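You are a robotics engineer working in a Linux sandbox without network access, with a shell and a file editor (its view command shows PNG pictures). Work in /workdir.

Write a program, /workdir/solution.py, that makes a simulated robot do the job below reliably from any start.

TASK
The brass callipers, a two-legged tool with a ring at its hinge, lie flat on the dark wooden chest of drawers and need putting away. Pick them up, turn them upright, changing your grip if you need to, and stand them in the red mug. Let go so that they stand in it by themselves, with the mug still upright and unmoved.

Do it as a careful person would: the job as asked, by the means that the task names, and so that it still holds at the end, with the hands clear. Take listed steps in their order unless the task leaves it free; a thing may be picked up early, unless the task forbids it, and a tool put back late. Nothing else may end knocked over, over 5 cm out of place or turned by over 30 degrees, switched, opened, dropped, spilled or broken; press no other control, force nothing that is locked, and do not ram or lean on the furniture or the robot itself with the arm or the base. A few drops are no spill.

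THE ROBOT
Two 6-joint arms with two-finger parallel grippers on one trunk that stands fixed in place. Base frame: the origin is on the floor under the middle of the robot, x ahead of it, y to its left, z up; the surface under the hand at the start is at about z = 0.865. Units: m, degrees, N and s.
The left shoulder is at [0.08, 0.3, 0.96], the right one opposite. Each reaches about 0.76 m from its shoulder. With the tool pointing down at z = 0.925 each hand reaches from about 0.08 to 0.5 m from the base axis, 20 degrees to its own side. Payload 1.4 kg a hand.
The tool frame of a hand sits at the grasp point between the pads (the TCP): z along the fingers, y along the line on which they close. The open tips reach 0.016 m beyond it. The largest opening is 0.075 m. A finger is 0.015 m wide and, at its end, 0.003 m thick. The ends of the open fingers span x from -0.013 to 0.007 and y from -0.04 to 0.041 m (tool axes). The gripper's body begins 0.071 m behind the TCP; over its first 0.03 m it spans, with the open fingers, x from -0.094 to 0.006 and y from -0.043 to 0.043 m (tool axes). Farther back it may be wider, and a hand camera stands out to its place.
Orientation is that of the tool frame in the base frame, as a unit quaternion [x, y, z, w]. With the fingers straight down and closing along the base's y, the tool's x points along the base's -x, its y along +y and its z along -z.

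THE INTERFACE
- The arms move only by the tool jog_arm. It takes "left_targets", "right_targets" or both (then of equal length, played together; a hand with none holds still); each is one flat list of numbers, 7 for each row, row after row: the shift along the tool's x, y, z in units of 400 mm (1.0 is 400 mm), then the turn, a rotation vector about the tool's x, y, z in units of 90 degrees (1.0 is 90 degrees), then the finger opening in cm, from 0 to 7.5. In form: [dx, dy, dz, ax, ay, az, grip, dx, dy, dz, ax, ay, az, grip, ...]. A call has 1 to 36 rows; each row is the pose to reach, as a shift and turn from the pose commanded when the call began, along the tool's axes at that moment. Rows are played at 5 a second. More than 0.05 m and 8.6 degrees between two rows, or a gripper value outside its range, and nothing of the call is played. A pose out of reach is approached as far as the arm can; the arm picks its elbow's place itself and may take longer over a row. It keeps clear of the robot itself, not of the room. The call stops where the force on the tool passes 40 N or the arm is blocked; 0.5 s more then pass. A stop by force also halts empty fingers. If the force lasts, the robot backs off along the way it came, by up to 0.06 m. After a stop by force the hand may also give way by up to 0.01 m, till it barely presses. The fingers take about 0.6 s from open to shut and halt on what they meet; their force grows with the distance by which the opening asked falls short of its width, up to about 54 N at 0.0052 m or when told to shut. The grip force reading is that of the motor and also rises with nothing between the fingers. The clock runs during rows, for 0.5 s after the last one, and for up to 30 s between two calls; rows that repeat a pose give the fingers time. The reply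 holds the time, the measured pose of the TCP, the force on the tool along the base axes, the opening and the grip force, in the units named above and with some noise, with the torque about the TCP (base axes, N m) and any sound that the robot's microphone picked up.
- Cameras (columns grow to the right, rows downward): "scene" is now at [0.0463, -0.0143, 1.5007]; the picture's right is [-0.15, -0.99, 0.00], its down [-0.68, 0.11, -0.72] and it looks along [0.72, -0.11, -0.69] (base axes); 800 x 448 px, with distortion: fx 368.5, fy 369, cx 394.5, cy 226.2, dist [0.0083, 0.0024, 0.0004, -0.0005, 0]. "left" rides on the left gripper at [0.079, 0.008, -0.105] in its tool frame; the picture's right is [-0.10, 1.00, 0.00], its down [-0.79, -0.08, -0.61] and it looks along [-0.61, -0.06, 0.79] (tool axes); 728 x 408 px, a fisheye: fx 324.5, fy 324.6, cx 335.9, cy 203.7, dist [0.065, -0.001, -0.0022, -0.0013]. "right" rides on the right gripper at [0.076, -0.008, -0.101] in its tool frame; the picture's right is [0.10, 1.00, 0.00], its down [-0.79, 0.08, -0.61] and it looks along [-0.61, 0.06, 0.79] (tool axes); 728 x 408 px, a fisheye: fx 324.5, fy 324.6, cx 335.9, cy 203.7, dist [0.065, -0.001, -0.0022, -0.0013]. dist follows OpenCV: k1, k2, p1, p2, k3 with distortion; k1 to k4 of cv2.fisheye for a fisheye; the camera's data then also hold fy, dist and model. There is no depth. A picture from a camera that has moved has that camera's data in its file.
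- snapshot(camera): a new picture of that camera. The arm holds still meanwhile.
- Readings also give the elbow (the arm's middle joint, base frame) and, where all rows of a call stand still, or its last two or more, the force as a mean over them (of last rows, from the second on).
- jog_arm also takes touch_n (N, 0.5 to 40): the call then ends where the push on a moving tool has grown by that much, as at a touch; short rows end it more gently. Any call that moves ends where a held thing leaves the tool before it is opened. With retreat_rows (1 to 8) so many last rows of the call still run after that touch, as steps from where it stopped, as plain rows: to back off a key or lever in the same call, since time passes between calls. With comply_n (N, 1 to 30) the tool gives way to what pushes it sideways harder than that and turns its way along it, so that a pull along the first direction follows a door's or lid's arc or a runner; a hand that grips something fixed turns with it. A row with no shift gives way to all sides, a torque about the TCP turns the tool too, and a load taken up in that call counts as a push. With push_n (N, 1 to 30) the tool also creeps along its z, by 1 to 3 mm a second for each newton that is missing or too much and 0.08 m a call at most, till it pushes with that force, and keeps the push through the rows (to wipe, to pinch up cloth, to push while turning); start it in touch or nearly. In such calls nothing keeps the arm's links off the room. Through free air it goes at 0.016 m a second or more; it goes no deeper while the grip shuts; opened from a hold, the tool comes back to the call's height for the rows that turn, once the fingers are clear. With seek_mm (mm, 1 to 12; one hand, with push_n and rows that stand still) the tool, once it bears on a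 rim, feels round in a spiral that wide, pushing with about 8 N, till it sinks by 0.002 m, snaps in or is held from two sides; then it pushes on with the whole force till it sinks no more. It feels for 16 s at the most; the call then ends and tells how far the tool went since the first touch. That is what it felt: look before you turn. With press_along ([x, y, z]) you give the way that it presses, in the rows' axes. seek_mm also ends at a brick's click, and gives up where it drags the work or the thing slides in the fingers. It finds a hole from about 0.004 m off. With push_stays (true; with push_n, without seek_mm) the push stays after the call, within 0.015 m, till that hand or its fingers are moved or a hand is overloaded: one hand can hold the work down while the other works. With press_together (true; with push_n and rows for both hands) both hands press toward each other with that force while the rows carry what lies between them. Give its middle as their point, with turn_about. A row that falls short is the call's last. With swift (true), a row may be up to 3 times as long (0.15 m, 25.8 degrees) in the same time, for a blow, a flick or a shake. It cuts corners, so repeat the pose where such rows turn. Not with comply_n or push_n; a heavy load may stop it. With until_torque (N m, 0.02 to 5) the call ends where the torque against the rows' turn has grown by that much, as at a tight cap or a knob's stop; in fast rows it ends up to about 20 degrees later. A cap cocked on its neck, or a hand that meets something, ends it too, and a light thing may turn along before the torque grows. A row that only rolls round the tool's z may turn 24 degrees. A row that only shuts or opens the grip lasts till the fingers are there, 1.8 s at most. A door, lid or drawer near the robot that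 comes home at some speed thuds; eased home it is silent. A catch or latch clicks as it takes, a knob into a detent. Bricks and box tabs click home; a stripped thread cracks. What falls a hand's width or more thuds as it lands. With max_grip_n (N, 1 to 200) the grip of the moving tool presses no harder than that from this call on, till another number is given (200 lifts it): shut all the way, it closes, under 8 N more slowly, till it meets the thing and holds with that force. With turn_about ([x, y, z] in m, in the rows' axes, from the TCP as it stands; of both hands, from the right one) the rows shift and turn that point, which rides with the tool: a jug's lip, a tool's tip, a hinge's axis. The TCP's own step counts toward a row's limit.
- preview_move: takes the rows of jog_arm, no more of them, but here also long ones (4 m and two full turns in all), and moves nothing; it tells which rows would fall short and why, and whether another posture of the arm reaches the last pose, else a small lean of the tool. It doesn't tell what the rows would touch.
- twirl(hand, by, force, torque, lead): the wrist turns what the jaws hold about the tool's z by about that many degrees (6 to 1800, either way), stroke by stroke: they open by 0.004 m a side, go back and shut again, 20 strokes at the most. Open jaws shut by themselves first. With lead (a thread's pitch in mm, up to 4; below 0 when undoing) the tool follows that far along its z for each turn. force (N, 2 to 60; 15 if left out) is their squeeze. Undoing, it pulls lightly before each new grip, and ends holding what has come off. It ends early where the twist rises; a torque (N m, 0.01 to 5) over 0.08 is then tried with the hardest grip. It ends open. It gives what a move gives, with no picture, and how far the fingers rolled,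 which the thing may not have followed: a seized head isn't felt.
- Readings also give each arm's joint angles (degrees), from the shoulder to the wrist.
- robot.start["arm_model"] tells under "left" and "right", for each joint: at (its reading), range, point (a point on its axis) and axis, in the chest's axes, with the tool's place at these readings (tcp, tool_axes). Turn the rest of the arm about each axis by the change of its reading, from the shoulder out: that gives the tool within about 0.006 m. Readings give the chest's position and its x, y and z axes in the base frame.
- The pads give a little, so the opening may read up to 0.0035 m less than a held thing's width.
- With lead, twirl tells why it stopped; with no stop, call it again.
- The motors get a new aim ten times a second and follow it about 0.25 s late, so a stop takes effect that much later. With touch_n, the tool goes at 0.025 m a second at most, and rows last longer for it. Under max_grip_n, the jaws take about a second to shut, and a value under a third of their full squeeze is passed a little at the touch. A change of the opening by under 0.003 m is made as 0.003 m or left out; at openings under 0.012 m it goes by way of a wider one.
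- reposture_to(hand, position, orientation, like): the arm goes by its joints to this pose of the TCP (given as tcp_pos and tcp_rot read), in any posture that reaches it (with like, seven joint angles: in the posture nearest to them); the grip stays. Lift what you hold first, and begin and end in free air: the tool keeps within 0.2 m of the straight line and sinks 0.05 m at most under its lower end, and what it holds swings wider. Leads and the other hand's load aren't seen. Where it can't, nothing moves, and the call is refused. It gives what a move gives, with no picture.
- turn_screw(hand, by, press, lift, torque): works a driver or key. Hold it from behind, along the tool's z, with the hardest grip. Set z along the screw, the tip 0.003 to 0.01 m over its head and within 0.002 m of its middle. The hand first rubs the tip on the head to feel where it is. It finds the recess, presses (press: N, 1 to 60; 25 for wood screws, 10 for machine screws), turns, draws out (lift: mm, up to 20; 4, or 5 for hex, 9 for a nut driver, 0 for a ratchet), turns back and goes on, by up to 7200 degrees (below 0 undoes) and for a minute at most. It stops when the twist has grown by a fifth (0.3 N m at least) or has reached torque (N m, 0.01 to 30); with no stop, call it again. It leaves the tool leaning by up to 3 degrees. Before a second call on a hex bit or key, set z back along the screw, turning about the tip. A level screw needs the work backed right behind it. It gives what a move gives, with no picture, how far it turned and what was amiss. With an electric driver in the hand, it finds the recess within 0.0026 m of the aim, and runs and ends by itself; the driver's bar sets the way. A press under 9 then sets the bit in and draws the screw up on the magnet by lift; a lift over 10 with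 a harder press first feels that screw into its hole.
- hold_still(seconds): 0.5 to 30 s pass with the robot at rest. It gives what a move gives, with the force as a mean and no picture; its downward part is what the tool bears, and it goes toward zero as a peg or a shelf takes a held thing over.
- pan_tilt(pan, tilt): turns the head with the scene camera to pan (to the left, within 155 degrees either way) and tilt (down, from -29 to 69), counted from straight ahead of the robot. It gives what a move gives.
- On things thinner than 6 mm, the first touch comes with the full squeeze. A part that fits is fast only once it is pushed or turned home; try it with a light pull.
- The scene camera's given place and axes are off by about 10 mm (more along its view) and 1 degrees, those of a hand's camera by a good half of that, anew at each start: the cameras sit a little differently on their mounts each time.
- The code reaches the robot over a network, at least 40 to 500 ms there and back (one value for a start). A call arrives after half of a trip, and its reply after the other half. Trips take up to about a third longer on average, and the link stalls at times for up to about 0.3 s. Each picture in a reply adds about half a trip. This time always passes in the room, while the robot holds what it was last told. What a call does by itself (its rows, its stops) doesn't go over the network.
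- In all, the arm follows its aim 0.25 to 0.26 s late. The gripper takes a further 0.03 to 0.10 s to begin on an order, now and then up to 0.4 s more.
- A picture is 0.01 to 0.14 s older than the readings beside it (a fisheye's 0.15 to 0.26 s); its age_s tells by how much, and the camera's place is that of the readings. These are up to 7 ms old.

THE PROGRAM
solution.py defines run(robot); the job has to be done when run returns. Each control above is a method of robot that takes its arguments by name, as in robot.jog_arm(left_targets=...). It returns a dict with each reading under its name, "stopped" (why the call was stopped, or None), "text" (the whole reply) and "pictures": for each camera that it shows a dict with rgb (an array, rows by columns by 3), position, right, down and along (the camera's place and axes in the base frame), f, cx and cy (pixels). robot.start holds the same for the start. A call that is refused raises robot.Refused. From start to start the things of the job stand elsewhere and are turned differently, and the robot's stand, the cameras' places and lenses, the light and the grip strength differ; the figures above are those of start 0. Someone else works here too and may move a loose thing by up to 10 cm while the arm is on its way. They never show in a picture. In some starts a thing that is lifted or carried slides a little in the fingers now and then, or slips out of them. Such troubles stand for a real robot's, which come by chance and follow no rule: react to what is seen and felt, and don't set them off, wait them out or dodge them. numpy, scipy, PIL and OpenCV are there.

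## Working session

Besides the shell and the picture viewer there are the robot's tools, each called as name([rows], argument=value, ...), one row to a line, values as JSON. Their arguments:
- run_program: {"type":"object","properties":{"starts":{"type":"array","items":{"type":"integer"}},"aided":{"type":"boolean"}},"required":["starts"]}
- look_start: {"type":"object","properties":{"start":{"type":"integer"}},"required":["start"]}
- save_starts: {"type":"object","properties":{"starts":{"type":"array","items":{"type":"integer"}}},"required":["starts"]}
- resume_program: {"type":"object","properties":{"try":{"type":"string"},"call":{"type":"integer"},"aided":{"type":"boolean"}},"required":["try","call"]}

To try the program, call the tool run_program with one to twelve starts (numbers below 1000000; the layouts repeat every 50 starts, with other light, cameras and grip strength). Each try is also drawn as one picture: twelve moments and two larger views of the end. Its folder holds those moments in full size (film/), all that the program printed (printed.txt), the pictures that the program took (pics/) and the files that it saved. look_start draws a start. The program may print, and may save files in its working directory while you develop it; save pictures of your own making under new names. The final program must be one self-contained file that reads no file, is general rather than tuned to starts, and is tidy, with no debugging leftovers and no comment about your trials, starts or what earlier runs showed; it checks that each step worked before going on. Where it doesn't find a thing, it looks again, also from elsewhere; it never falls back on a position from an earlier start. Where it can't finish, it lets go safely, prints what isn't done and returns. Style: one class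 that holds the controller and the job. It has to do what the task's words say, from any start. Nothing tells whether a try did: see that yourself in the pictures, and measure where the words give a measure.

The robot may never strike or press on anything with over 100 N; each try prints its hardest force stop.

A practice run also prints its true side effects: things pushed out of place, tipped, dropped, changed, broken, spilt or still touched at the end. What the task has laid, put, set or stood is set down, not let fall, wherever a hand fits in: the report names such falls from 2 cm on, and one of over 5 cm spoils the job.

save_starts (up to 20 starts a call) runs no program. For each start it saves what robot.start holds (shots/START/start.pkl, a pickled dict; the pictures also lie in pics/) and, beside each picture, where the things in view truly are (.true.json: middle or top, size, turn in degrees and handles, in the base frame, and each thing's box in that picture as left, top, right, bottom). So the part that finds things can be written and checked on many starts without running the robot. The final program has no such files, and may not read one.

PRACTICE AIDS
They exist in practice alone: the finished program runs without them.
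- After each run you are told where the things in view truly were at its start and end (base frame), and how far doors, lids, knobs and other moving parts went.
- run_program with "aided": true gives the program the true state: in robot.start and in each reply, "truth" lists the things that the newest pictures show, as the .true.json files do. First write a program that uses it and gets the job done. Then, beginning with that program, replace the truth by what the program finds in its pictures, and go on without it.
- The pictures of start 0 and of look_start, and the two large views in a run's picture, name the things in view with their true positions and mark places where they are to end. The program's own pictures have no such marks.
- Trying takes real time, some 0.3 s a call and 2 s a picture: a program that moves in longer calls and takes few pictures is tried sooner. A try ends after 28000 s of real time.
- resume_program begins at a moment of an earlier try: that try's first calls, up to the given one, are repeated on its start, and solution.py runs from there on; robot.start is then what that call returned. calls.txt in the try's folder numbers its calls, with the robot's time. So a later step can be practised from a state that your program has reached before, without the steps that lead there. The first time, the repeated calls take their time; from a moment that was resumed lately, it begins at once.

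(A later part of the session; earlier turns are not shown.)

```bash
cd /workdir; cat dev/src/a_head.py
```

```text
"""Stand the brass callipers, ring up, in the red mug.

The callipers are carried by their hinge, taken from above so that the legs hang down once the
hand is level.  Where the hinge is beyond such a grip they are first drawn nearer by the legs.
Things are found by fitting their outlines to the pictures.
"""
from collections import namedtuple
from itertools import product

import cv2
import numpy as np
from scipy import ndimage
from scipy.spatial.transform import Rotation

TOP = 0.865                       # height of the chest's top
UP = np.array([0.0, 0.0, 1.0])
SIDE = {'left': 1, 'right': -1}
OTHER = {'left': 'right', 'right': 'left'}
SHOULDER = {hand: np.array([0.06, 0.3 * side, 0.96]) for hand, side in SIDE.items()}
HAND_EYE = np.array([0.079, 0.0, -0.105])     # a hand's camera in its tool frame
HEAD_EYE = np.array([0.05, 0.0, 1.5])         # about where the scene camera is


# ------------------------------------------------------------------------------------ geometry

def turn(axis, degrees):
    """Rotation matrices about one base axis, for a number or an array of angles."""
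    angle = np.radians(np.asarray(degrees, float))
    vector = angle.reshape(-1, 1) * np.eye(3)['xyz'.index(axis)]
    return Rotation.from_rotvec(vector).as_matrix().reshape(angle.shape + (3, 3))


def orient(yaw, tilt):
    """Tool axes with the fingers tilted from straight down toward the heading yaw."""
    return turn('z', yaw) @ turn('y', -np.asarray(tilt, float)) @ np.diag([-1.0, 1.0, -1.0])


def rotation(vector):
    return Rotation.from_rotvec(vector, degrees=True).as_matrix()


def rotation_vector(matrix):
    return Rotation.from_matrix(matrix).as_rotvec(degrees=True)


def carry(points, pos, rot):
    """Points of a body in the base frame, for one pose of it or for an array of poses."""
    return np.asarray(points) @ np.swapaxes(rot, -1, -2) + np.asarray(pos)[..., None, :]


def unit(vector):
    return vector / np.linalg.norm(vector, axis=-1, keepdims=True)


def heading(vector):
    return np.degrees(np.arctan2(vector[..., 1], vector[..., 0]))


def wrap(degrees):
    return (degrees + 180) % 360 - 180


def circle(centre, radius, axis, count=32):
    angle = np.linspace(0, 2 * np.pi, count, endpoint=False)[:, None]
    first, second = np.roll(np.eye(3), -'xyz'.index(axis), 0)[1:]
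    return np.asarray(centre) + radius * (np.cos(angle) * first + np.sin(angle) * second)


def joint_margin(hand, pos, rot):
    """Degrees that the tightest joint has left at these tool poses; negative out of reach."""
    wrist = pos + rot @ [-0.044, 0, -0.1665] - SHOULDER[hand]
    x, y, z = np.moveaxis(turn('z', -heading(wrist)) @ rot, -1, 0)
    pitch = np.arctan2(z[..., 0], z[..., 2]) % (2 * np.pi)
    out = np.hypot(wrist[..., 0], wrist[..., 1]) - 0.02 - 0.074 * np.sin(pitch)
    rise = wrist[..., 2] - 0.074 * np.cos(pitch)
    upper, lower = 0.264, 0.2523
    cosine = (out ** 2 + rise ** 2 - upper ** 2 - lower ** 2) / (2 * upper * lower)
    bend = np.arccos(np.clip(cosine, -1, 1))
    shoulder = np.arctan2(out, rise) - np.arctan2(lower * np.sin(bend), upper + lower * cosine)
    nod = np.degrees(pitch - shoulder - bend) - 13.76
    across = np.stack([np.cos(pitch), 0 * pitch, -np.sin(pitch)], -1)
    roll = np.degrees(np.arctan2((y * across).sum(-1), (x * across).sum(-1)))
    swing = np.degrees(np.arcsin(np.clip(z[..., 1], -1, 1)))
    return np.min([np.degrees(bend) - 10, 155 - np.degrees(bend), 88 - abs(nod),
                   80 - abs(swing), 118 - abs(roll)], 0)


# -------------------------------------------------------------------------------------- shapes
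# A shape is a list of convex parts, each given by points.  The callipers' frame sits in the
# hinge, x toward the ring and z across their flat; the mug's sits under its middle.

LEG_LENGTH = 0.1295
HINGE_RADIUS = 0.0112
LEG = [(-0.004, 0.0048, 0.0036), (-0.0965, 0.0213, 0.0036), (-LEG_LENGTH, 0.0248, 0.0018)]
CALLIPERS = [np.vstack([circle([x, side * y, 0], r, 'x', 12) for x, y, r in LEG[i:i + 2]])
             for side in (1, -1) for i in (0, 1)]
CALLIPERS += [np.vstack([circle([0, 0, z], HINGE_RADIUS, 'z') for z in (0.003, 0.004)]),
              np.vstack([circle([x, 0, 0], 0.0043, 'x', 12) for x in (0.005, 0.0325)])]
TIPS = np.array([-LEG_LENGTH, 0, 0])
BALANCE = np.array([-0.035, 0, 0])
CALLIPERS_BALLS = np.array([(x, side * y, 0, r) for side in (1, -1) for x, y, r in (
    (0.043, 0, 0.016), (0.02, 0, 0.006), (0, 0, 0.011), (-0.03, 0.009, 0.004),
    (-0.06, 0.015, 0.004), (-0.095, 0.021, 0.004), (-LEG_LENGTH, 0.025, 0.002))])
LYING_HEIGHT = TOP + 0.005

MUG_RADIUS, MUG_HEIGHT, MUG_DEPTH = 0.039, 0.095, 0.088
MUG_RIM = [circle([0, 0, MUG_HEIGHT], MUG_RADIUS, 'z', 48)]
MUG_WALL = [np.vstack([circle([0, 0, 0], MUG_RADIUS - 0.004, 'z', 48),
                       circle([0, 0, 0.005], MUG_RADIUS, 'z', 48), MUG_RIM[0]])]


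def finger_ends(gap):
    """The last 30 mm of both fingers, in the tool frame."""
    sections = [(0.016, 0.003, 0.004, 0.0026), (0.0145, -0.0054, 0.0066, 0.0026),
                (0.006, -0.0138, 0.0066, 0.004), (-0.016, -0.0285, 0.0066, 0.0086)]
    return [np.array([[x, side * (gap / 2 + y), z] for z, back, front, thick in sections
                      for x in (back, front) for y in (0, thick)]) for side in (1, -1)]


def hand_balls(gap):
    """Balls (x, y, z, radius) that cover a hand and its camera; the fingertips come first."""
    fingers = [(x, side * (gap / 2 + y), z, r) for x, y, z, r in (
        (0, 0.002, 0.009, 0.007), (-0.008, 0.004, -0.014, 0.015), (-0.016, 0.006, -0.048, 0.024))
        for side in (1, -1)]
    body = [(-0.02, 0.03, -0.085, 0.026), (-0.02, -0.03, -0.085, 0.026), (-0.044, 0, -0.11, 0.05),
            (-0.044, 0, -0.17, 0.05), (0.04, 0, -0.115, 0.015), (0.087, 0, -0.113, 0.022)]
    return np.array(fingers + body)


# -------------------------------------------------------------------------------------- vision

def view_of(picture):
    """A picture with its camera as arrays."""
    axes = np.array([picture['right'], picture['down'], picture['along']], float).T
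    left, _, right = np.linalg.svd(axes)
    return {'rgb': picture['rgb'].astype(np.float32), 'rot': left @ right,
            'pos': np.array(picture['position'], float),
            'focal': np.array([picture['f'], picture.get('fy', picture['f'])]),
            'centre': np.array([picture['cx'], picture['cy']]),
            'dist': list(picture.get('dist', [])) + [0.0] * 5,
            'fisheye': picture.get('model') == 'fisheye'}


def project(view, points):
    x, y, z = np.moveaxis((points - view['pos']) @ view['rot'], -1, 0)
    k = view['dist']
    if view['fisheye']:
        radius = np.hypot(x, y) + 1e-12
        angle = np.arctan2(radius, z)
        gain = angle * np.polyval([k[3], k[2], k[1], k[0], 1], np.minimum(angle, 1.4) ** 2) / radius
        u, v = x * gain, y * gain
    else:
        x, y = x / np.maximum(z, 1e-3), y / np.maximum(z, 1e-3)
        square = x * x + y * y
        gain = np.polyval([k[4], k[1], k[0], 1], np.minimum(square, 3))
        u = x * gain + 2 * k[2] * x * y + k[3] * (square + 2 * x * x)
        v = y * gain + 2 * k[3] * x * y + k[2] * (square + 2 * y * y)
    return np.stack([u, v], -1) * view['focal'] + view['centre']


def sample(image, pixels, outside=0.0):
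    if image.ndim == 3:
        return np.stack([sample(plane, pixels, outside) for plane in np.moveaxis(image, -1, 0)], -1)
    return ndimage.map_coordinates(image, [pixels[..., 1], pixels[..., 0]], order=1, cval=outside)


def plane_grid(xs, ys, z):
    x, y = np.meshgrid(xs, ys, indexing='ij')
    return np.stack([x, y, np.full_like(x, z)], -1)


def wood_colour(view):
    """The middle colour of the brown that the camera sees on the work top, or None."""
    grid = plane_grid(np.arange(0.40, 0.70, 0.005), np.arange(-0.40, 0.25, 0.005), TOP)
    colours = sample(view['rgb'], project(view, grid)).reshape(-1, 3)
    r, g, b = colours.T
    brown = (r - b > 0.4 * r + 5) & (g - b > 0.15 * (r - b)) & (g - b < 0.63 * (r - b))
    return np.median(colours[brown], 0) if brown.sum() > 300 else None


def colour_maps(view, wood):
    """How much each pixel looks like brass, red or white glaze, a finger or clutter, 0 to 1."""
    r, g, b = np.moveaxis(cv2.GaussianBlur(view['rgb'], (0, 0), 0.6), -1, 0)
    yellow = g - b - (r - b) * (wood[1] - wood[2]) / (wood[0] - wood[2])
    brass = np.minimum(yellow, 2 * (r - g)) / (r + g + 60) / 0.09
    red = np.minimum(-yellow / (r + 40) / 0.2, (r - g) / (r + 20) / 0.5)
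    white = (np.minimum(g, b) - wood[2]) / (1.5 * wood[0])
    tint = (np.maximum(r, g) - b) / (wood[0] - wood[2])
    finger = np.minimum(1.15 - tint / 0.8, 1.7 - g / wood[0])
    clutter = np.maximum(np.minimum(1.5 - tint / 0.5, 2 - g / wood[1]),
                         abs(yellow) / (r + g + 60) / 0.12)
    maps = {'brass': brass, 'red': red, 'white': white, 'finger': finger, 'clutter': clutter}
    return {name: np.clip(image, 0, 1).astype(np.float32) for name, image in maps.items()}


def silhouette(view, parts, pos, rot, spacing=3.0):
    """Points round a shape as the camera sees it, and their outward normals in the picture."""
    eye = (view['pos'] - pos) @ rot
    middle = np.vstack(parts).mean(0) - eye
    ahead = unit(middle)
    right = unit(np.cross(ahead, [0.31, 0.52, 0.79]))
    frame = np.stack([right, np.cross(ahead, right), ahead], -1)

    def flatten(points):
        local = (points - eye) @ frame
        return (local[:, :2] / local[:, 2:] * view['focal'][0]).astype(np.float32)

    hulls = [part[cv2.convexHull(flatten(part), returnPoints=False)[:, 0]] for part in parts]
    flats = [flatten(hull) for hull in hulls]
    points, tangents = [], []
    for hull, flat in zip(hulls, flats):
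        edges = np.roll(hull, -1, 0) - hull
        ends = np.r_[0, np.cumsum(np.linalg.norm(np.roll(flat, -1, 0) - flat, axis=1))]
        where = np.interp(np.arange(0.5, ends[-1], spacing), ends, np.arange(len(ends)))
        index = where.astype(int) % len(hull)
        along = hull[index] + edges[index] * (where % 1)[:, None]
        keep = [all(cv2.pointPolygonTest(other, p.tolist(), True) < 0.3 for other in flats
                    if other is not flat) for p in flatten(along)]
        points.append(along[keep])
        tangents.append(unit(edges[index][keep]))
    points, tangents = np.vstack(points), np.vstack(tangents)
    step = unit(project(view, carry(points + 1e-4 * tangents, pos, rot))
                - project(view, carry(points, pos, rot)))
    return points, np.stack([step[:, 1], -step[:, 0]], -1)


def fit_outline(view, layers, pos, rot, spread, reaches):
    """Move a shape till its outline lies on the edges of the pictures that go with it.

    layers holds (image, parts) pairs, spread the expected error of the given pose (three
    shifts, three turns, base axes) and reaches how many pixels to search in each round.
    Gives the pose and, for each layer, the share of the outline that found its edge.
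    """
    spread = np.asarray(spread, float)

    def place(x):
        return pos + x[:3] * spread[:3], rotation(x[3:6] * spread[3:]) @ rot

    x = np.zeros(7)               # the pose's change, then how far blur moves all edges out
    for reach in reaches:
        offsets = np.arange(-reach - 1, reach + 1.1, 0.25)
        rows, misses, strengths = [], [], []
        for image, parts in layers:
            points, normals = silhouette(view, parts, *place(x))
            pixels = project(view, carry(points, *place(x)))
            lines = pixels[:, None] + normals[:, None] * offsets[:, None]
            profile = sample(image, lines, np.nan)
            drop = np.nan_to_num(profile[:, :-8] - profile[:, 8:])
            drop = ndimage.gaussian_filter1d(drop, 1.5, axis=1)
            best = np.argmax(drop * np.exp(-0.5 * (offsets[4:-4] / reach) ** 2), 1)
            misses.append(offsets[4:-4][best] - 0.5 * x[6])
            strengths.append(np.clip((drop.max(1) - 0.08) / 0.15, 0, 1))
            moved = [project(view, carry(points, *place(x + 0.01 * e))) for e in np.eye(7)[:6]]
            rows.append(np.c_[((moved - pixels) * normals).sum(-1).T * 100, np.full(len(best), 0.5)])
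        slope, miss, strength = np.vstack(rows), np.hstack(misses), np.hstack(strengths)
        step = np.zeros(7)
        for scale in np.linspace(reach, max(0.7, reach / 4), 5):
            weight = strength / (1 + ((miss - slope @ step) / scale) ** 2) ** 2 / 2
            step = np.linalg.solve(slope.T * weight @ slope + np.eye(7), slope.T * weight @ miss - x)
        x += step
    shares = [np.mean(s * (abs(m - r @ step) < 1.5)) for r, m, s in zip(rows, misses, strengths)]
    return *place(x), shares


def search_callipers(view, brass, xs, ys, yaws, step=0.002):
    """The best match of callipers lying with the hinge within xs and ys: score, place, heading."""
    pad = 0.15
    grid = plane_grid(np.arange(xs[0] - pad, xs[1] + pad, step),
                      np.arange(ys[0] - pad, ys[1] + pad, step), LYING_HEIGHT)
    flat = cv2.GaussianBlur(sample(brass, project(view, grid)), (0, 0), 1.0)
    border = int(pad / step)
    hinges = np.argwhere(cv2.blur(flat, (5, 5))[border:-border, border:-border] > 0.25) + border
    along = np.linspace(-0.045, -0.122, 12)
    spine = np.interp(-along, [-x for x, _, _ in LEG], [y for _, y, _ in LEG])
    lines = [np.c_[along, spine], np.c_[along, -spine]]
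    lines.append(np.c_[np.linspace(-0.008, 0.025, 12), np.zeros(12)])
    flanks = np.array([0.011, 0.011, 0.018])[:, None, None] * [0, 1]
    probes = np.array([lines, lines + flanks, lines - flanks])
    best = (0.0, None, None)
    for yaw in yaws if len(hinges) else []:
        shifts = np.rint(probes @ turn('z', yaw)[:2, :2].T / step).astype(int)
        cells = hinges[:, None, None, None] + shifts
        values = flat[cells[..., 0], cells[..., 1]]
        ridge = (values[:, 0] - values[:, 1:].max(1)).mean(-1)
        score = (ridge.min(-1) + ridge.mean(-1)) / 2
        if score.max() > best[0]:
            best = (score.max(), grid[tuple(hinges[score.argmax()])], yaw)
    return best


def search_mug(view, maps, xs, ys):
    """The best match of the mug standing within xs and ys: score and place."""
    places = plane_grid(np.arange(*xs, 0.006), np.arange(*ys, 0.006), TOP).reshape(-1, 3)
    facing = turn('z', heading(view['pos'] - places))
    ring = circle([0, 0, 0], 1, 'z', 16)
    near = ring[ring[:, 0] > 0.3] * MUG_RADIUS
    wall = np.vstack([near + z * UP for z in (0.015, 0.045, 0.075)])
    beside = [[0, side * (MUG_RADIUS + 0.012), z] for side in (1, -1) for z in (0.02, 0.05, 0.08)]
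    mouth = ring * (MUG_RADIUS - 0.006) + MUG_HEIGHT * UP

    def mean(name, points):
        return sample(maps[name], project(view, carry(points, places, facing))).mean(-1)

    score = (mean('red', wall) - mean('red', beside) - mean('red', mouth)
             + np.minimum(mean('white', mouth), 0.5)) / 1.5
    return score.max(), places[score.argmax()]


def handle_headings(view, red, mug):
    """The headings in which the mug's handle may point: where it is seen, or else hidden."""
    headings = np.arange(0, 360, 10)
    bow = [[r, 0, z] for r, z in ((0.056, 0.081), (0.066, 0.073), (0.071, 0.058), (0.068, 0.042),
                                  (0.058, 0.028))]
    pixels = project(view, carry(bow, mug, turn('z', headings)))
    body = cv2.convexHull(project(view, MUG_WALL[0] + mug).astype(np.float32))
    open_to_view = np.array([[cv2.pointPolygonTest(body, p.tolist(), True) < -2 for p in row]
                             for row in pixels])
    seen = sample(ndimage.maximum_filter(red, 3), pixels)
    score = ((np.minimum(seen, 0.6) - 0.3) * open_to_view).sum(1)
    return headings[score > score.max() - 0.65]


def front_edge(view):
    """Where the top ends toward the robot: a glint with the top drawer's dark gap below it."""
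    xs = np.arange(0.22, 0.52, 0.001)
    scores = []
    for slope in np.arange(-0.048, 0.05, 0.006):
        grid = plane_grid(xs, np.arange(-0.2, 0.16, 0.004), TOP)
        grid[..., 0] += slope * grid[..., 1]
        light = np.log(sample(view['rgb'], project(view, grid), np.nan).sum(-1) + 10)
        ridge = np.nan_to_num(light[3:-3] - (light[:-6] + light[6:]) / 2)
        line = np.clip(ridge, -0.15, 0.15).mean(1)
        scores.append(line[14:] - ndimage.minimum_filter1d(line, 7)[:-14])
    score = max(scores, key=np.max)
    return xs[17:-3][score > 0.85 * score.max()].max() - 0.005


def shelf_corner(view, white, edge):
    """The near corner of the pale shelf that rises from the top's left end."""
    ys = np.arange(0.0, 0.5, 0.002)
    pale = sample(white, project(view, plane_grid(edge + np.arange(0.2, 0.42, 0.01), ys, TOP)), 1)
    stretch = ndimage.minimum_filter1d(np.median(pale, 0), 15, origin=-7)[:-15]
    return np.array([edge + 0.13, ys[np.argmax(stretch > 0.7 * stretch.max())] - 0.01])


def finger_offset(view, image, pos, rot, gap):
    """How far from their read place the camera shows its own fingers, or None."""
    parts = finger_ends(gap)
    points, normals = silhouette(view, parts, pos, rot, 5)
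    across, ahead = np.arange(-0.018, 0.0181, 0.002), np.arange(-0.024, 0.0241, 0.006)
    shifts = np.stack(np.meshgrid(across, across, ahead), -1).reshape(-1, 3) @ view['rot'].T
    pixels = project(view, carry(points, pos + shifts, rot))
    score = (sample(image, pixels - 3 * normals) - sample(image, pixels + 3 * normals)).mean(1)
    found, _, (share,) = fit_outline(view, [(image, parts)], pos + shifts[score.argmax()], rot,
                                     [0.01] * 3 + [0.5] * 3, (6, 4, 2))
    return found - pos if share > 0.45 else None


def match_callipers(view, brass, pos, rot, shown=LEG_LENGTH):
    """How well callipers in each of these poses match, from the ring to this far down the legs."""
    down = np.linspace(0.012, shown - 0.003, 14)
    spine = np.interp(down, [-x for x, _, _ in LEG], [y for _, y, _ in LEG])
    probes = np.vstack([np.c_[-down, spine], np.c_[-down, -spine], [[0.015, 0], [0.025, 0]]])
    points = carry(np.c_[probes, np.zeros(len(probes))], pos, rot)
    axis = rot[..., None, :, 0]
    aside = unit(np.cross(axis, points - view['pos'])) * 0.011

    def seen(where):
        return sample(brass, project(view, where))

    score = (seen(points) - (seen(points + aside) + seen(points - aside)) / 2).mean(-1)
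    if shown < LEG_LENGTH:
        return score
    ends = points[..., [13, 27], :]
    return score + 0.2 * (seen(ends) - seen(ends - 0.007 * axis)).mean(-1)


def find_held(view, brass, tips, axes):
    """The tips' place and the axes of callipers that hang about so, or None."""
    span = np.arange(-0.026, 0.0261, 0.002)
    ray = unit(tips - view['pos'])
    aside = unit(np.cross(ray, UP))
    shifts = (span[:, None, None] * aside + span[:, None] * np.cross(ray, aside)).reshape(-1, 3)
    turns = np.array([axes @ turn('y', pitch) @ turn('z', roll)
                      for pitch, roll in product((-3, 0, 3), repeat=2)])
    rot = np.repeat(turns, len(shifts), 0)
    pos = tips + np.tile(shifts, (len(turns), 1)) - rot @ TIPS
    best = match_callipers(view, brass, pos, rot).argmax()
    pos, rot, (share,) = fit_outline(view, [(brass, CALLIPERS)], pos[best], rot[best],
                                     [0.006] * 3 + [2] * 3, (4, 3, 2, 2))
    return (pos + rot @ TIPS, rot, share) if share > 0.35 else None


def find_gripped(view, brass, hinge, axes):
    """The pose of callipers that may have shifted in the fingers, from the hand's own camera."""
    pos, rot = [], []
    for pitch, roll in product(range(-40, 41, 4), range(-24, 25, 3)):
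        for along, deep in product(np.arange(-0.024, 0.0121, 0.004), (-0.005, 0, 0.005)):
            pos.append(hinge + axes @ [along, 0, deep])
            rot.append(axes @ TURNS[pitch, roll])
    pos, rot = np.array(pos), np.array(rot)
    best = match_callipers(view, brass, pos, rot, 0.06).argmax()
    pos, rot, (share,) = fit_outline(view, [(brass, CALLIPERS)], pos[best], rot[best],
                                     [0.004] * 3 + [5] * 3, (12, 9, 6, 4, 2))
    return (pos, rot, share) if share > 0.2 else None


TURNS = {(p, r): turn('z', r) @ turn('y', p) for p, r in product(range(-40, 41, 4), range(-24, 25, 3))}
```

```bash
cd /workdir; sed -n 1,420p dev/src/b_job.py
```

```text
# ----------------------------------------------------------------------------------------- job

PINCH = np.array([0.0, 0.0, 0.016])     # the middle between the fingertips, in the tool frame
Spot = namedtuple('Spot', 'place slant opening widths steepest')
HINGE = Spot(np.zeros(3), 0, 0.046, (0.016, 0.026), 22)
LEG_SPOTS = [Spot(np.array([x, side * y, 0]), -10 * side, 0.034, (0.003, 0.013), 42)
             for x, y in ((-0.075, 0.0175), (-0.09, 0.020)) for side in (1, -1)]
Grip = namedtuple('Grip', 'hand spot facing tilt')
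LOOK_HEIGHT = 0.05
HOVER = 0.045                           # how far the tips pass above the mug's rim
ASIDES = (0, 8, -8, 16, -16, 25, 35, 45, -25)   # how far the hand may turn from its arm at the mug
EMPTY = 0.003                           # fingers shut farther than this hold nothing
MAP_XS, MAP_YS = np.arange(0.2, 0.95, 0.003), np.arange(-0.75, 0.45, 0.003)


class Setback(Exception):
    """A step did not work; the job goes on from a fresh look."""


def between(start, end, step, swing):
    """Evenly spaced poses after start up to end, at most step (m) and swing (degrees) apart."""
    shift, spin = end[0] - start[0], rotation_vector(end[1] @ start[1].T)
    count = int(max(1, np.ceil(np.linalg.norm(shift) / step), np.ceil(np.linalg.norm(spin) / swing)))
    return [(start[0] + shift * part, rotation(spin * part) @ start[1])
            for part in np.arange(1, count + 1) / count]


def along_path(start, path, step=0.02, swing=5):
    poses = []
    for first, second in zip([start, *path], path):
        poses += between(first, second, step, swing)
    return np.array([pos for pos, _ in poses]), np.array([rot for _, rot in poses])


def blend(sightings):
    """The vector that best fits these (vector, rows that weigh its error) pairs."""
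    return np.linalg.lstsq(np.vstack([rows for _, rows in sightings]),
                           np.hstack([rows @ vector for vector, rows in sightings]), rcond=None)[0]


def grip_pose(hinge, yaw, grip, height=0.0):
    """Tool poses with the fingertips at a height over a spot of the lying callipers."""
    rot = orient(yaw + grip.facing + grip.spot.slant, grip.tilt)
    return hinge + turn('z', yaw) @ grip.spot.place + (height - 0.005) * UP - rot @ PINCH, rot


class CallipersJob:
    """The controller and the job."""

    def __init__(self, robot):
        self.robot = robot
        self.readings = robot.start
        self.aim = {hand: self.pose(hand) for hand in SIDE}
        self.opening = {hand: 0.075 for hand in SIDE}
        self.wood = dict.fromkeys(('scene', *SIDE), (80.0, 45.0, 15.0))
        self.mount = {}                   # by hand: where its camera shows the tool, tool axes
        self.scene_shift = np.zeros(3)    # brings the scene camera's places to the arm's
        self.mug = None
        self.columns = None               # mug and handle as upright cylinders (x, y, radius, top)
        self.edge = None                  # x of the top's front edge
        self.shelf = None                 # x and y of the corner of what stands at its left end
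        self.clutter = None
        self.pale = None
        self.map_origin = None
        self.failed_grips = []

    # ----------------------------------------------------------------------------------- motion

    def pose(self, hand):
        return (np.array(self.readings[hand + '_tcp_pos']),
                Rotation.from_quat(self.readings[hand + '_tcp_rot']).as_matrix())

    def gap(self, hand):
        return self.readings[hand + '_finger_gap']

    def move(self, hand, path, step=0.035, swing=7, rest=0, exact=True, **options):
        """Go through the poses of path in straight lines.

        A stop on the way is a setback; if exact, so is a pose that is out of reach.
        """
        poses = list(zip(*along_path(self.aim[hand], path, step, swing)))
        poses += poses[-1:] * rest
        while poses:
            batch, poses = poses[:36], poses[36:]
            origin, axes = self.aim[hand]
            rows = [np.r_[(pos - origin) @ axes / 0.4, rotation_vector(axes.T @ rot) / 90,
                          self.opening[hand] * 100] for pos, rot in batch]
            self.readings = self.robot.jog_arm(**{hand + '_targets': np.ravel(rows).tolist()},
                                               **options)
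            self.aim[hand] = batch[-1]
            if self.readings['stopped'] or 'out of reach' in self.readings['text']:
                self.aim[hand] = self.pose(hand)
                if self.readings['stopped'] or exact:
                    raise Setback(self.readings['stopped'] or f'the {hand} arm fell short')

    def shift(self, hand, by, **options):
        pos, rot = self.aim[hand]
        self.move(hand, [(pos + by, rot)], **options)

    def settle(self, hand, within=0.002, rounds=3):
        """Make up for what the soft joints leave between the aim and the tool."""
        goal = self.aim[hand]
        for _ in range(rounds):
            pos, rot = self.pose(hand)
            miss = np.linalg.norm(goal[0] - pos)
            if miss > 0.04:
                self.aim[hand] = pos, rot
                raise Setback(f'the {hand} arm did not get to its aim')
            if miss < within and np.linalg.norm(rotation_vector(goal[1] @ rot.T)) < 1.5:
                return
            self.aim[hand] = pos + 0.15 * (goal[0] - pos), rot
            self.move(hand, [goal], rest=1)

    def steer(self, hand, place, within=None):
        """Go to a place from where the tool really is, then make up for its lag sideways."""
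        rot = self.aim[hand][1]
        for _ in range(4):
            self.aim[hand] = self.pose(hand)[0], rot
            self.move(hand, [(place, rot)], step=0.008)
            pos = self.pose(hand)[0]
            if within is None or abs((place - pos) @ rot[:, 1]) < within:
                return
            place = pos + rot[:, 1] * ((place - pos) @ rot[:, 1])

    def set_opening(self, hand, opening, **options):
        self.opening[hand] = opening
        self.move(hand, [self.aim[hand]], rest=2, **options)

    def rise(self, hand, height):
        """Go straight up, tilting the fingers outward only as far as the wrist needs."""
        pos, rot = self.aim[hand]
        outward = turn('z', heading(pos - SHOULDER[hand]))
        path = []
        for up in (height / 3, height):
            rots = outward @ turn('y', -np.linspace(0, min(200 * up, 20), 9)) @ outward.T @ rot
            margins = np.minimum(joint_margin(hand, pos + up * UP, rots), 7)
            path.append((pos + up * UP, rots[margins.argmax()]))
        self.move(hand, path, step=0.015, exact=False)

    def room(self, pos, rot, balls):
        """The least distance from a body's balls to the mug and the shelf, for each pose."""
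        centres = carry(balls[:, :3], pos, rot)
        beside = np.linalg.norm(centres[..., None, :2] - self.columns[:, :2], axis=-1)
        above = centres[..., None, 2] - self.columns[:, 3]
        mug = np.hypot(np.maximum(beside - self.columns[:, 2], 0), np.maximum(above, 0)).min(-1)
        shelf = np.linalg.norm(np.maximum(self.shelf - centres[..., :2], 0), axis=-1)
        return (np.minimum(mug, shelf) - balls[:, 3]).min(-1)

    def travel(self, hand, goal, load=None, exact=True):
        """Go to a pose by the first of a few routes that is within reach and clear of things."""
        start = self.aim[hand]
        balls = hand_balls(self.opening[hand])
        if load is not None:
            balls = np.vstack([balls, np.c_[carry(CALLIPERS_BALLS[:, :3], *load),
                                            CALLIPERS_BALLS[:, 3]]])

        def drawn_in(pose, up, back, straighten=0.0):
            out = (pose[0] - SHOULDER[hand]) * [1, 1, 0]
            easy = orient(heading(out), max(25, np.degrees(np.arccos(-pose[1][2, 2]))))
            rot = rotation(straighten * rotation_vector(easy @ pose[1].T)) @ pose[1]
            return pose[0] + up * UP - back * unit(out), rot

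        detours = [(0.05, 0.02), (0.02, 0.07), (0.10, 0.05), (0.07, 0.12), (0.15, 0.10),
                   (0.06, 0.04, 0.5), (0.10, 0.05, 1), (0.15, 0.10, 1)]
        firsts, lasts = ([[]] + [[drawn_in(pose, *detour)] for detour in detours] for pose in (start, goal))
        best, best_rating = None, -0.015 if exact else -np.inf
        for first, last in sorted(product(firsts, lasts), key=lambda pair: len(pair[0] + pair[1])):
            route = first + last + [goal]
            pos, rot = along_path(start, route)
            least = min(3, joint_margin(hand, *start), joint_margin(hand, *goal)) - 0.5
            rating = min(0, joint_margin(hand, pos, rot).min() - least) / 100
            if self.shelf is not None:
                ends = min(0.035, self.room(*start, balls), self.room(*goal, balls))
                rating += min(0, self.room(pos, rot, balls).min() - ends + 0.002)
            lowest = (carry(balls[:, :3], pos, rot)[..., 2] - balls[:, 3]).min(-1)
            rating += min(0, lowest.min() - min(lowest[0], lowest[-1], TOP + 0.04) + 0.003)
            if rating > best_rating:
                best, best_rating = route, rating
            if rating == 0:
                break
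        if best is None:
            raise Setback(f'no clear way for the {hand} hand')
        self.move(hand, best, exact=exact)

    def park(self, hand, out=0.0):
        """Take an empty hand up and then back beside the trunk, out of the head's view."""
        pos, rot = self.aim[hand]
        home = np.array([0.25, (0.36 + out) * SIDE[hand], 0.99]), orient(0, 15)
        if np.linalg.norm(pos - home[0]) < 0.01:
            return
        if pos[2] < TOP + LOOK_HEIGHT:
            self.rise(hand, TOP + LOOK_HEIGHT + 0.02 - pos[2])
        self.travel(hand, home, exact=False)
        self.settle(hand, 0.008, 1)

    # ---------------------------------------------------------------------------------- looking

    def look(self, camera):
        """A new picture, with the camera's place put right as far as it is known, and its maps."""
        view = view_of(self.robot.snapshot(camera=camera)['pictures'][camera])
        wood = wood_colour(view)
        if wood is not None:
            self.wood[camera] = wood
        maps = colour_maps(view, self.wood[camera])
        if camera == 'scene':
            view['pos'] += self.scene_shift
        elif camera in self.mount:
            view['pos'] -= self.pose(camera)[1] @ self.mount[camera]
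        return view, maps

    def find_mug(self, view, maps, near=None):
        """The middle of the mug's mouth and its axes as this picture shows them, or None."""
        if near is None:
            window, spread = ((0.28, 0.85), (-0.6, 0.4)), [0.015, 0.015, 0.001, 0.5, 0.5, 0.01]
        else:
            window, spread = near[:2, None] + [-0.07, 0.07], [0.02, 0.02, 0.015, 4, 4, 0.01]
        score, place = search_mug(view, maps, *window)
        if score < 0.4:
            return None
        layers = [(maps['red'], MUG_WALL), (maps['white'], MUG_RIM)]
        place, axes, shares = fit_outline(view, layers, place, np.eye(3), spread,
                                          (5, 3, 2) if near is None else (10, 7, 5, 3, 2))
        self.log('mug', round(score, 2), place, rotation_vector(axes), shares)  # DEV
        return (place + MUG_HEIGHT * axes[:, 2], axes) if min(shares) > 0.3 else None

    def note_mug(self, view, maps):
        """Bring the mug's place up to date from a scene picture; tells whether it was seen."""
        found = self.find_mug(view, maps)
        if found is None:
            return False
        place = found[0] - MUG_HEIGHT * UP
        if self.mug is None or np.linalg.norm(place - self.mug) > 0.008:
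            ways = turn('z', handle_headings(view, maps['red'], place))[:, :2, 0]
            self.columns = np.array([[*place[:2], MUG_RADIUS, TOP + MUG_HEIGHT]] + [
                [*(place[:2] + way * out), 0.013, TOP + 0.087] for way in ways for out in (0.05, 0.065)])
        self.mug = place
        return True

    def mug_has_moved(self, view, maps):
        before = self.mug
        return self.note_mug(view, maps) and np.linalg.norm(self.mug - before) > 0.008

    def find_lying(self, view, maps, least=0.5):
        """The hinge's place and the heading of the lying callipers in a scene picture, or None."""
        score, hinge, yaw = search_callipers(view, maps['brass'], (self.edge - 0.01, self.edge + 0.5),
                                             (-0.68, 0.36), np.arange(-180, 180, 3))
        if score < 0.15:
            return None
        hinge, axes, (share,) = fit_outline(view, [(maps['brass'], CALLIPERS)], hinge, turn('z', yaw),
                                            [0.01, 0.01, 0.001, 0.5, 0.5, 5], (3, 2, 2))
        self.log('lying', round(score, 2), hinge, heading(axes[:, 0]), share)  # DEV
        return (np.r_[hinge[:2], LYING_HEIGHT], heading(axes[:, 0])) if share > least else None

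    def stands_in_mug(self, view, maps):
        """Whether a scene picture shows the callipers' hinge end sticking out of the mug."""
        ways = [(way, lean, spin, back) for way in range(0, 360, 8) for lean in range(0, 36, 3)
                for spin in (-30, 0, 30, 90) for back in (-0.01, 0, 0.01, 0.02)]
        way, lean, spin, back = np.array(ways).T
        rot = turn('z', way) @ turn('y', lean - 90) @ turn('x', spin)
        pos = self.mug + (MUG_HEIGHT - MUG_DEPTH) * UP - back[:, None] * turn('z', way)[..., 0] - rot @ TIPS
        scores = match_callipers(view, maps['brass'], pos, rot, shown=0.04)
        self.log('standing', scores.max(), ways[scores.argmax()])  # DEV
        return scores.max() > 0.4

    def map_top(self, view, maps, hinge, yaw):
        """Map how far each place on the top is from other things, and where it is pale."""
        grid = plane_grid(MAP_XS, MAP_YS, TOP)
        pixels = project(view, grid)
        self.map_origin = grid[0, 0]
        own = carry(CALLIPERS_BALLS[:, :3], hinge, turn('z', yaw))
        apart = np.linalg.norm(grid[..., None, :] - own, axis=-1) - CALLIPERS_BALLS[:, 3]
        other = (apart.min(-1) > 0.018) & (grid[..., 0] > self.edge + 0.02)
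        taken = (cv2.GaussianBlur(sample(maps['clutter'], pixels, 1), (0, 0), 0.8) > 0.5) & other
        self.clutter = ndimage.distance_transform_edt(~taken) * 0.003
        self.pale = ((sample(maps['white'], pixels) > 0.3) & other).astype(float)
        self.keep('map', (taken, self.pale, self.edge, hinge, yaw, self.columns))  # DEV

    def on_map(self, layer, points):
        return sample(layer, (points - self.map_origin)[..., 1::-1] / 0.003)

    def shift_scene(self, offset):
        """Move all that the head has seen, and will see, to where a hand finds it."""
        self.scene_shift = self.scene_shift + offset
        self.map_origin = self.map_origin + offset
        self.mug = self.mug + offset
        self.columns[:, :2] += offset[:2]
        self.shelf = self.shelf + offset[:2]
        self.edge += offset[0]

    def survey(self):
        """Look over the top with both hands aside: the lying callipers, or None if they stand."""
        for pan, tilt, out in ((0, 55, 0), (20, 48, 0.08), (-25, 60, 0.08), (0, 42, 0.14)):
            for hand in SIDE:
                self.park(hand, out)
            if abs(np.subtract(self.readings['head pan, tilt'], (pan, tilt))).max() > 1.5:
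                self.readings = self.robot.pan_tilt(pan=pan, tilt=tilt)
            view, maps = self.look('scene')
            if not self.note_mug(view, maps):
                continue
            self.edge = front_edge(view)
            self.shelf = shelf_corner(view, maps['white'], self.edge)
            self.log('edge', self.edge, 'shelf', self.shelf)  # DEV
            standing = self.stands_in_mug(view, maps)
            lying = self.find_lying(view, maps, 0.75 if standing else 0.5)
            if lying is not None:
                self.map_top(view, maps, *lying)
                return lying
            if standing:
                return None
        raise Setback('the mug or the callipers are not to be seen')

    def inspect(self, hand, hinge, yaw, leeway):
        """The pose of the lying callipers as the hand's own camera shows it."""
        view, maps = self.look(hand)
        if hand not in self.mount:
            pos, rot = self.pose(hand)
            offset = finger_offset(view, maps['finger'], pos, rot, self.gap(hand))
            if offset is None:
                raise Setback('the hand camera does not show the fingers clearly')
            self.mount[hand] = offset @ rot
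            view['pos'] -= offset
            self.log('mount', self.mount[hand])  # DEV
        score, place, turned = search_callipers(
            view, maps['brass'], *(hinge[:2, None] + [-leeway, leeway]), yaw + np.arange(-16, 17, 2))
        if score > 0.2:
            place, axes, (share,) = fit_outline(
                view, [(maps['brass'], CALLIPERS)], place, turn('z', turned),
                [0.02, 0.02, 0.012, 3, 3, 5], (12, 10, 7, 5, 3, 2))
            self.log('inspect', round(score, 2), place, rotation_vector(axes @ turn('z', -yaw)), share)  # DEV
            if share > 0.55:
                return place, axes
        raise Setback('the callipers are not where they were seen')

    def follow(self, hand, hinge, axes, shown):
        """Their pose from close by, where only so much of the legs is sure to show."""
        view, maps = self.look(hand)
        shifts = plane_grid(np.arange(-0.016, 0.0161, 0.002), np.arange(-0.016, 0.0161, 0.002), 0)
        places = hinge + shifts.reshape(-1, 3)
        scores = match_callipers(view, maps['brass'], places, axes, shown)
        place, found, (share,) = fit_outline(view, [(maps['brass'], CALLIPERS)], places[scores.argmax()],
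                                             axes, [0.01, 0.01, 0.002, 1, 1, 3], (12, 9, 6, 4, 2))
        self.log('follow', round(scores.max(), 2), place, place - hinge, rotation_vector(found @ axes.T), share)  # DEV
        if share < 0.22:
            raise Setback('the callipers are not where they were seen')
        return place, found

    # --------------------------------------------------------------------------------- planning

    def grip_fits(self, hinge, yaw, grip, room):
        """Whether the hand can come down on callipers in these poses with this grip."""
        pos, rot = grip_pose(hinge, yaw, grip)
        return ((joint_margin(grip.hand, pos, rot) > 4)
                & (joint_margin(grip.hand, pos + 0.02 * UP, rot) > 2)
                & (self.room(pos, rot, hand_balls(grip.spot.opening)) > room))

    def hinge_tilt(self, hand, hinge, yaw, most, room=0.015):
        """The least tilt at which the hand can take the hinge; infinite where there is none."""
        tilts = np.full(np.shape(yaw), np.inf)
        for tilt in range(most, -1, -2):
            fits = self.grip_fits(hinge, yaw, Grip(hand, HINGE, 0, tilt), room)
            tilts = np.where(fits, tilt, tilts)
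        pose = grip_pose(hinge, yaw, Grip(hand, HINGE, 0, 0))
        tips = carry(hand_balls(HINGE.opening)[:2, :3], *pose)
        return np.where(self.on_map(self.clutter, tips).min(-1) > 0.008, tilts, np.inf)

    def standing_pose(self, hand, load, slack=2):
        """The tool pose that holds the callipers' tips in the mug's mouth, or None.

        They lean a little away from the hand, so that they have only a short way to the rim,
        and so far that the fingers never point above level.
        """
        least_lean = np.degrees(np.arctan2(load[1][2, 0], -load[1][0, 0]))
        ways = heading(self.mug - SHOULDER[hand]) - SIDE[hand] * np.array(ASIDES)
        for least_room, lean, way in product((0.025, 0.015, 0.006), (11, 7, 3), ways):
            axes = turn('z', way) @ turn('y', max(lean, least_lean) - 90)
            rot = axes @ load[1].T
            pos = self.entry(axes) - rot @ (load[0] + load[1] @ TIPS)
            ends = pos + np.outer([-MUG_DEPTH, HOVER], UP)
            if (joint_margin(hand, ends, rot).min() > slack
                    and self.room(ends[0], rot, hand_balls(0.05)[4:]) > least_room):
                return pos, rot
        return None

    def carriers(self):
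        """For each hand that can reach the mug, the most tilt with which it may take the hinge."""
        most = {}
        for hand, tilt in product(SIDE, (20, 16, 12, 8, 4)):
            rot = orient(0, tilt)
            if hand not in most and self.standing_pose(hand, (PINCH + 0.005 * rot[2], rot.T), 12):
                most[hand] = tilt
        return most

    def entry(self, axes):
        """Where the tips are to enter the mouth so that the legs end just short of the rim."""
        ahead = unit(np.cross(axes[:, 1], UP))
        slope = axes[:, 0] @ ahead / axes[2, 0]
        return self.mug + MUG_HEIGHT * UP + np.clip(0.021 - MUG_DEPTH * slope, -0.013, 0.005) * ahead

    def slide_goals(self, carriers, hinge, yaw):
        """Free places and headings for the callipers, each with its cost.

        First those where a carrier can take the hinge, then those that lead toward them.
        """
        steps = np.arange(-0.24, 0.241, 0.015)
        dx, dy, spin = (a.ravel() for a in np.meshgrid(steps, steps, np.arange(-100, 101, 10)))
        goals, yaws = hinge + np.c_[dx, dy, 0 * dx], yaw + spin
        points = carry(CALLIPERS_BALLS[:, :3], goals, turn('z', yaws))
        free = (self.on_map(self.clutter, points) - CALLIPERS_BALLS[:, 3]).min(-1)
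        inside = points[..., 0].min(-1) - self.edge
        balance = np.minimum(goals[:, 0], (goals + turn('z', yaws) @ BALANCE)[:, 0]) - self.edge
        good = (free > 0.006) & (inside > -0.025) & (balance > 0.045)
        goals, yaws = goals[good], yaws[good]
        costs = (np.maximum(0, 0.02 - free[good]) / 0.015 + np.maximum(0, 0.01 - inside[good]) / 0.03
                 + np.linalg.norm(goals - hinge, axis=1) / 0.2 + abs(yaws - yaw) / 90)
        taking, nearing = np.full((2, len(goals)), np.inf)
        for hand, most in carriers.items():
            out = (goals - SHOULDER[hand]) * [1, 1, 0]
            reach, askew = np.linalg.norm(out, axis=1), abs(wrap(yaws - heading(out)))
```

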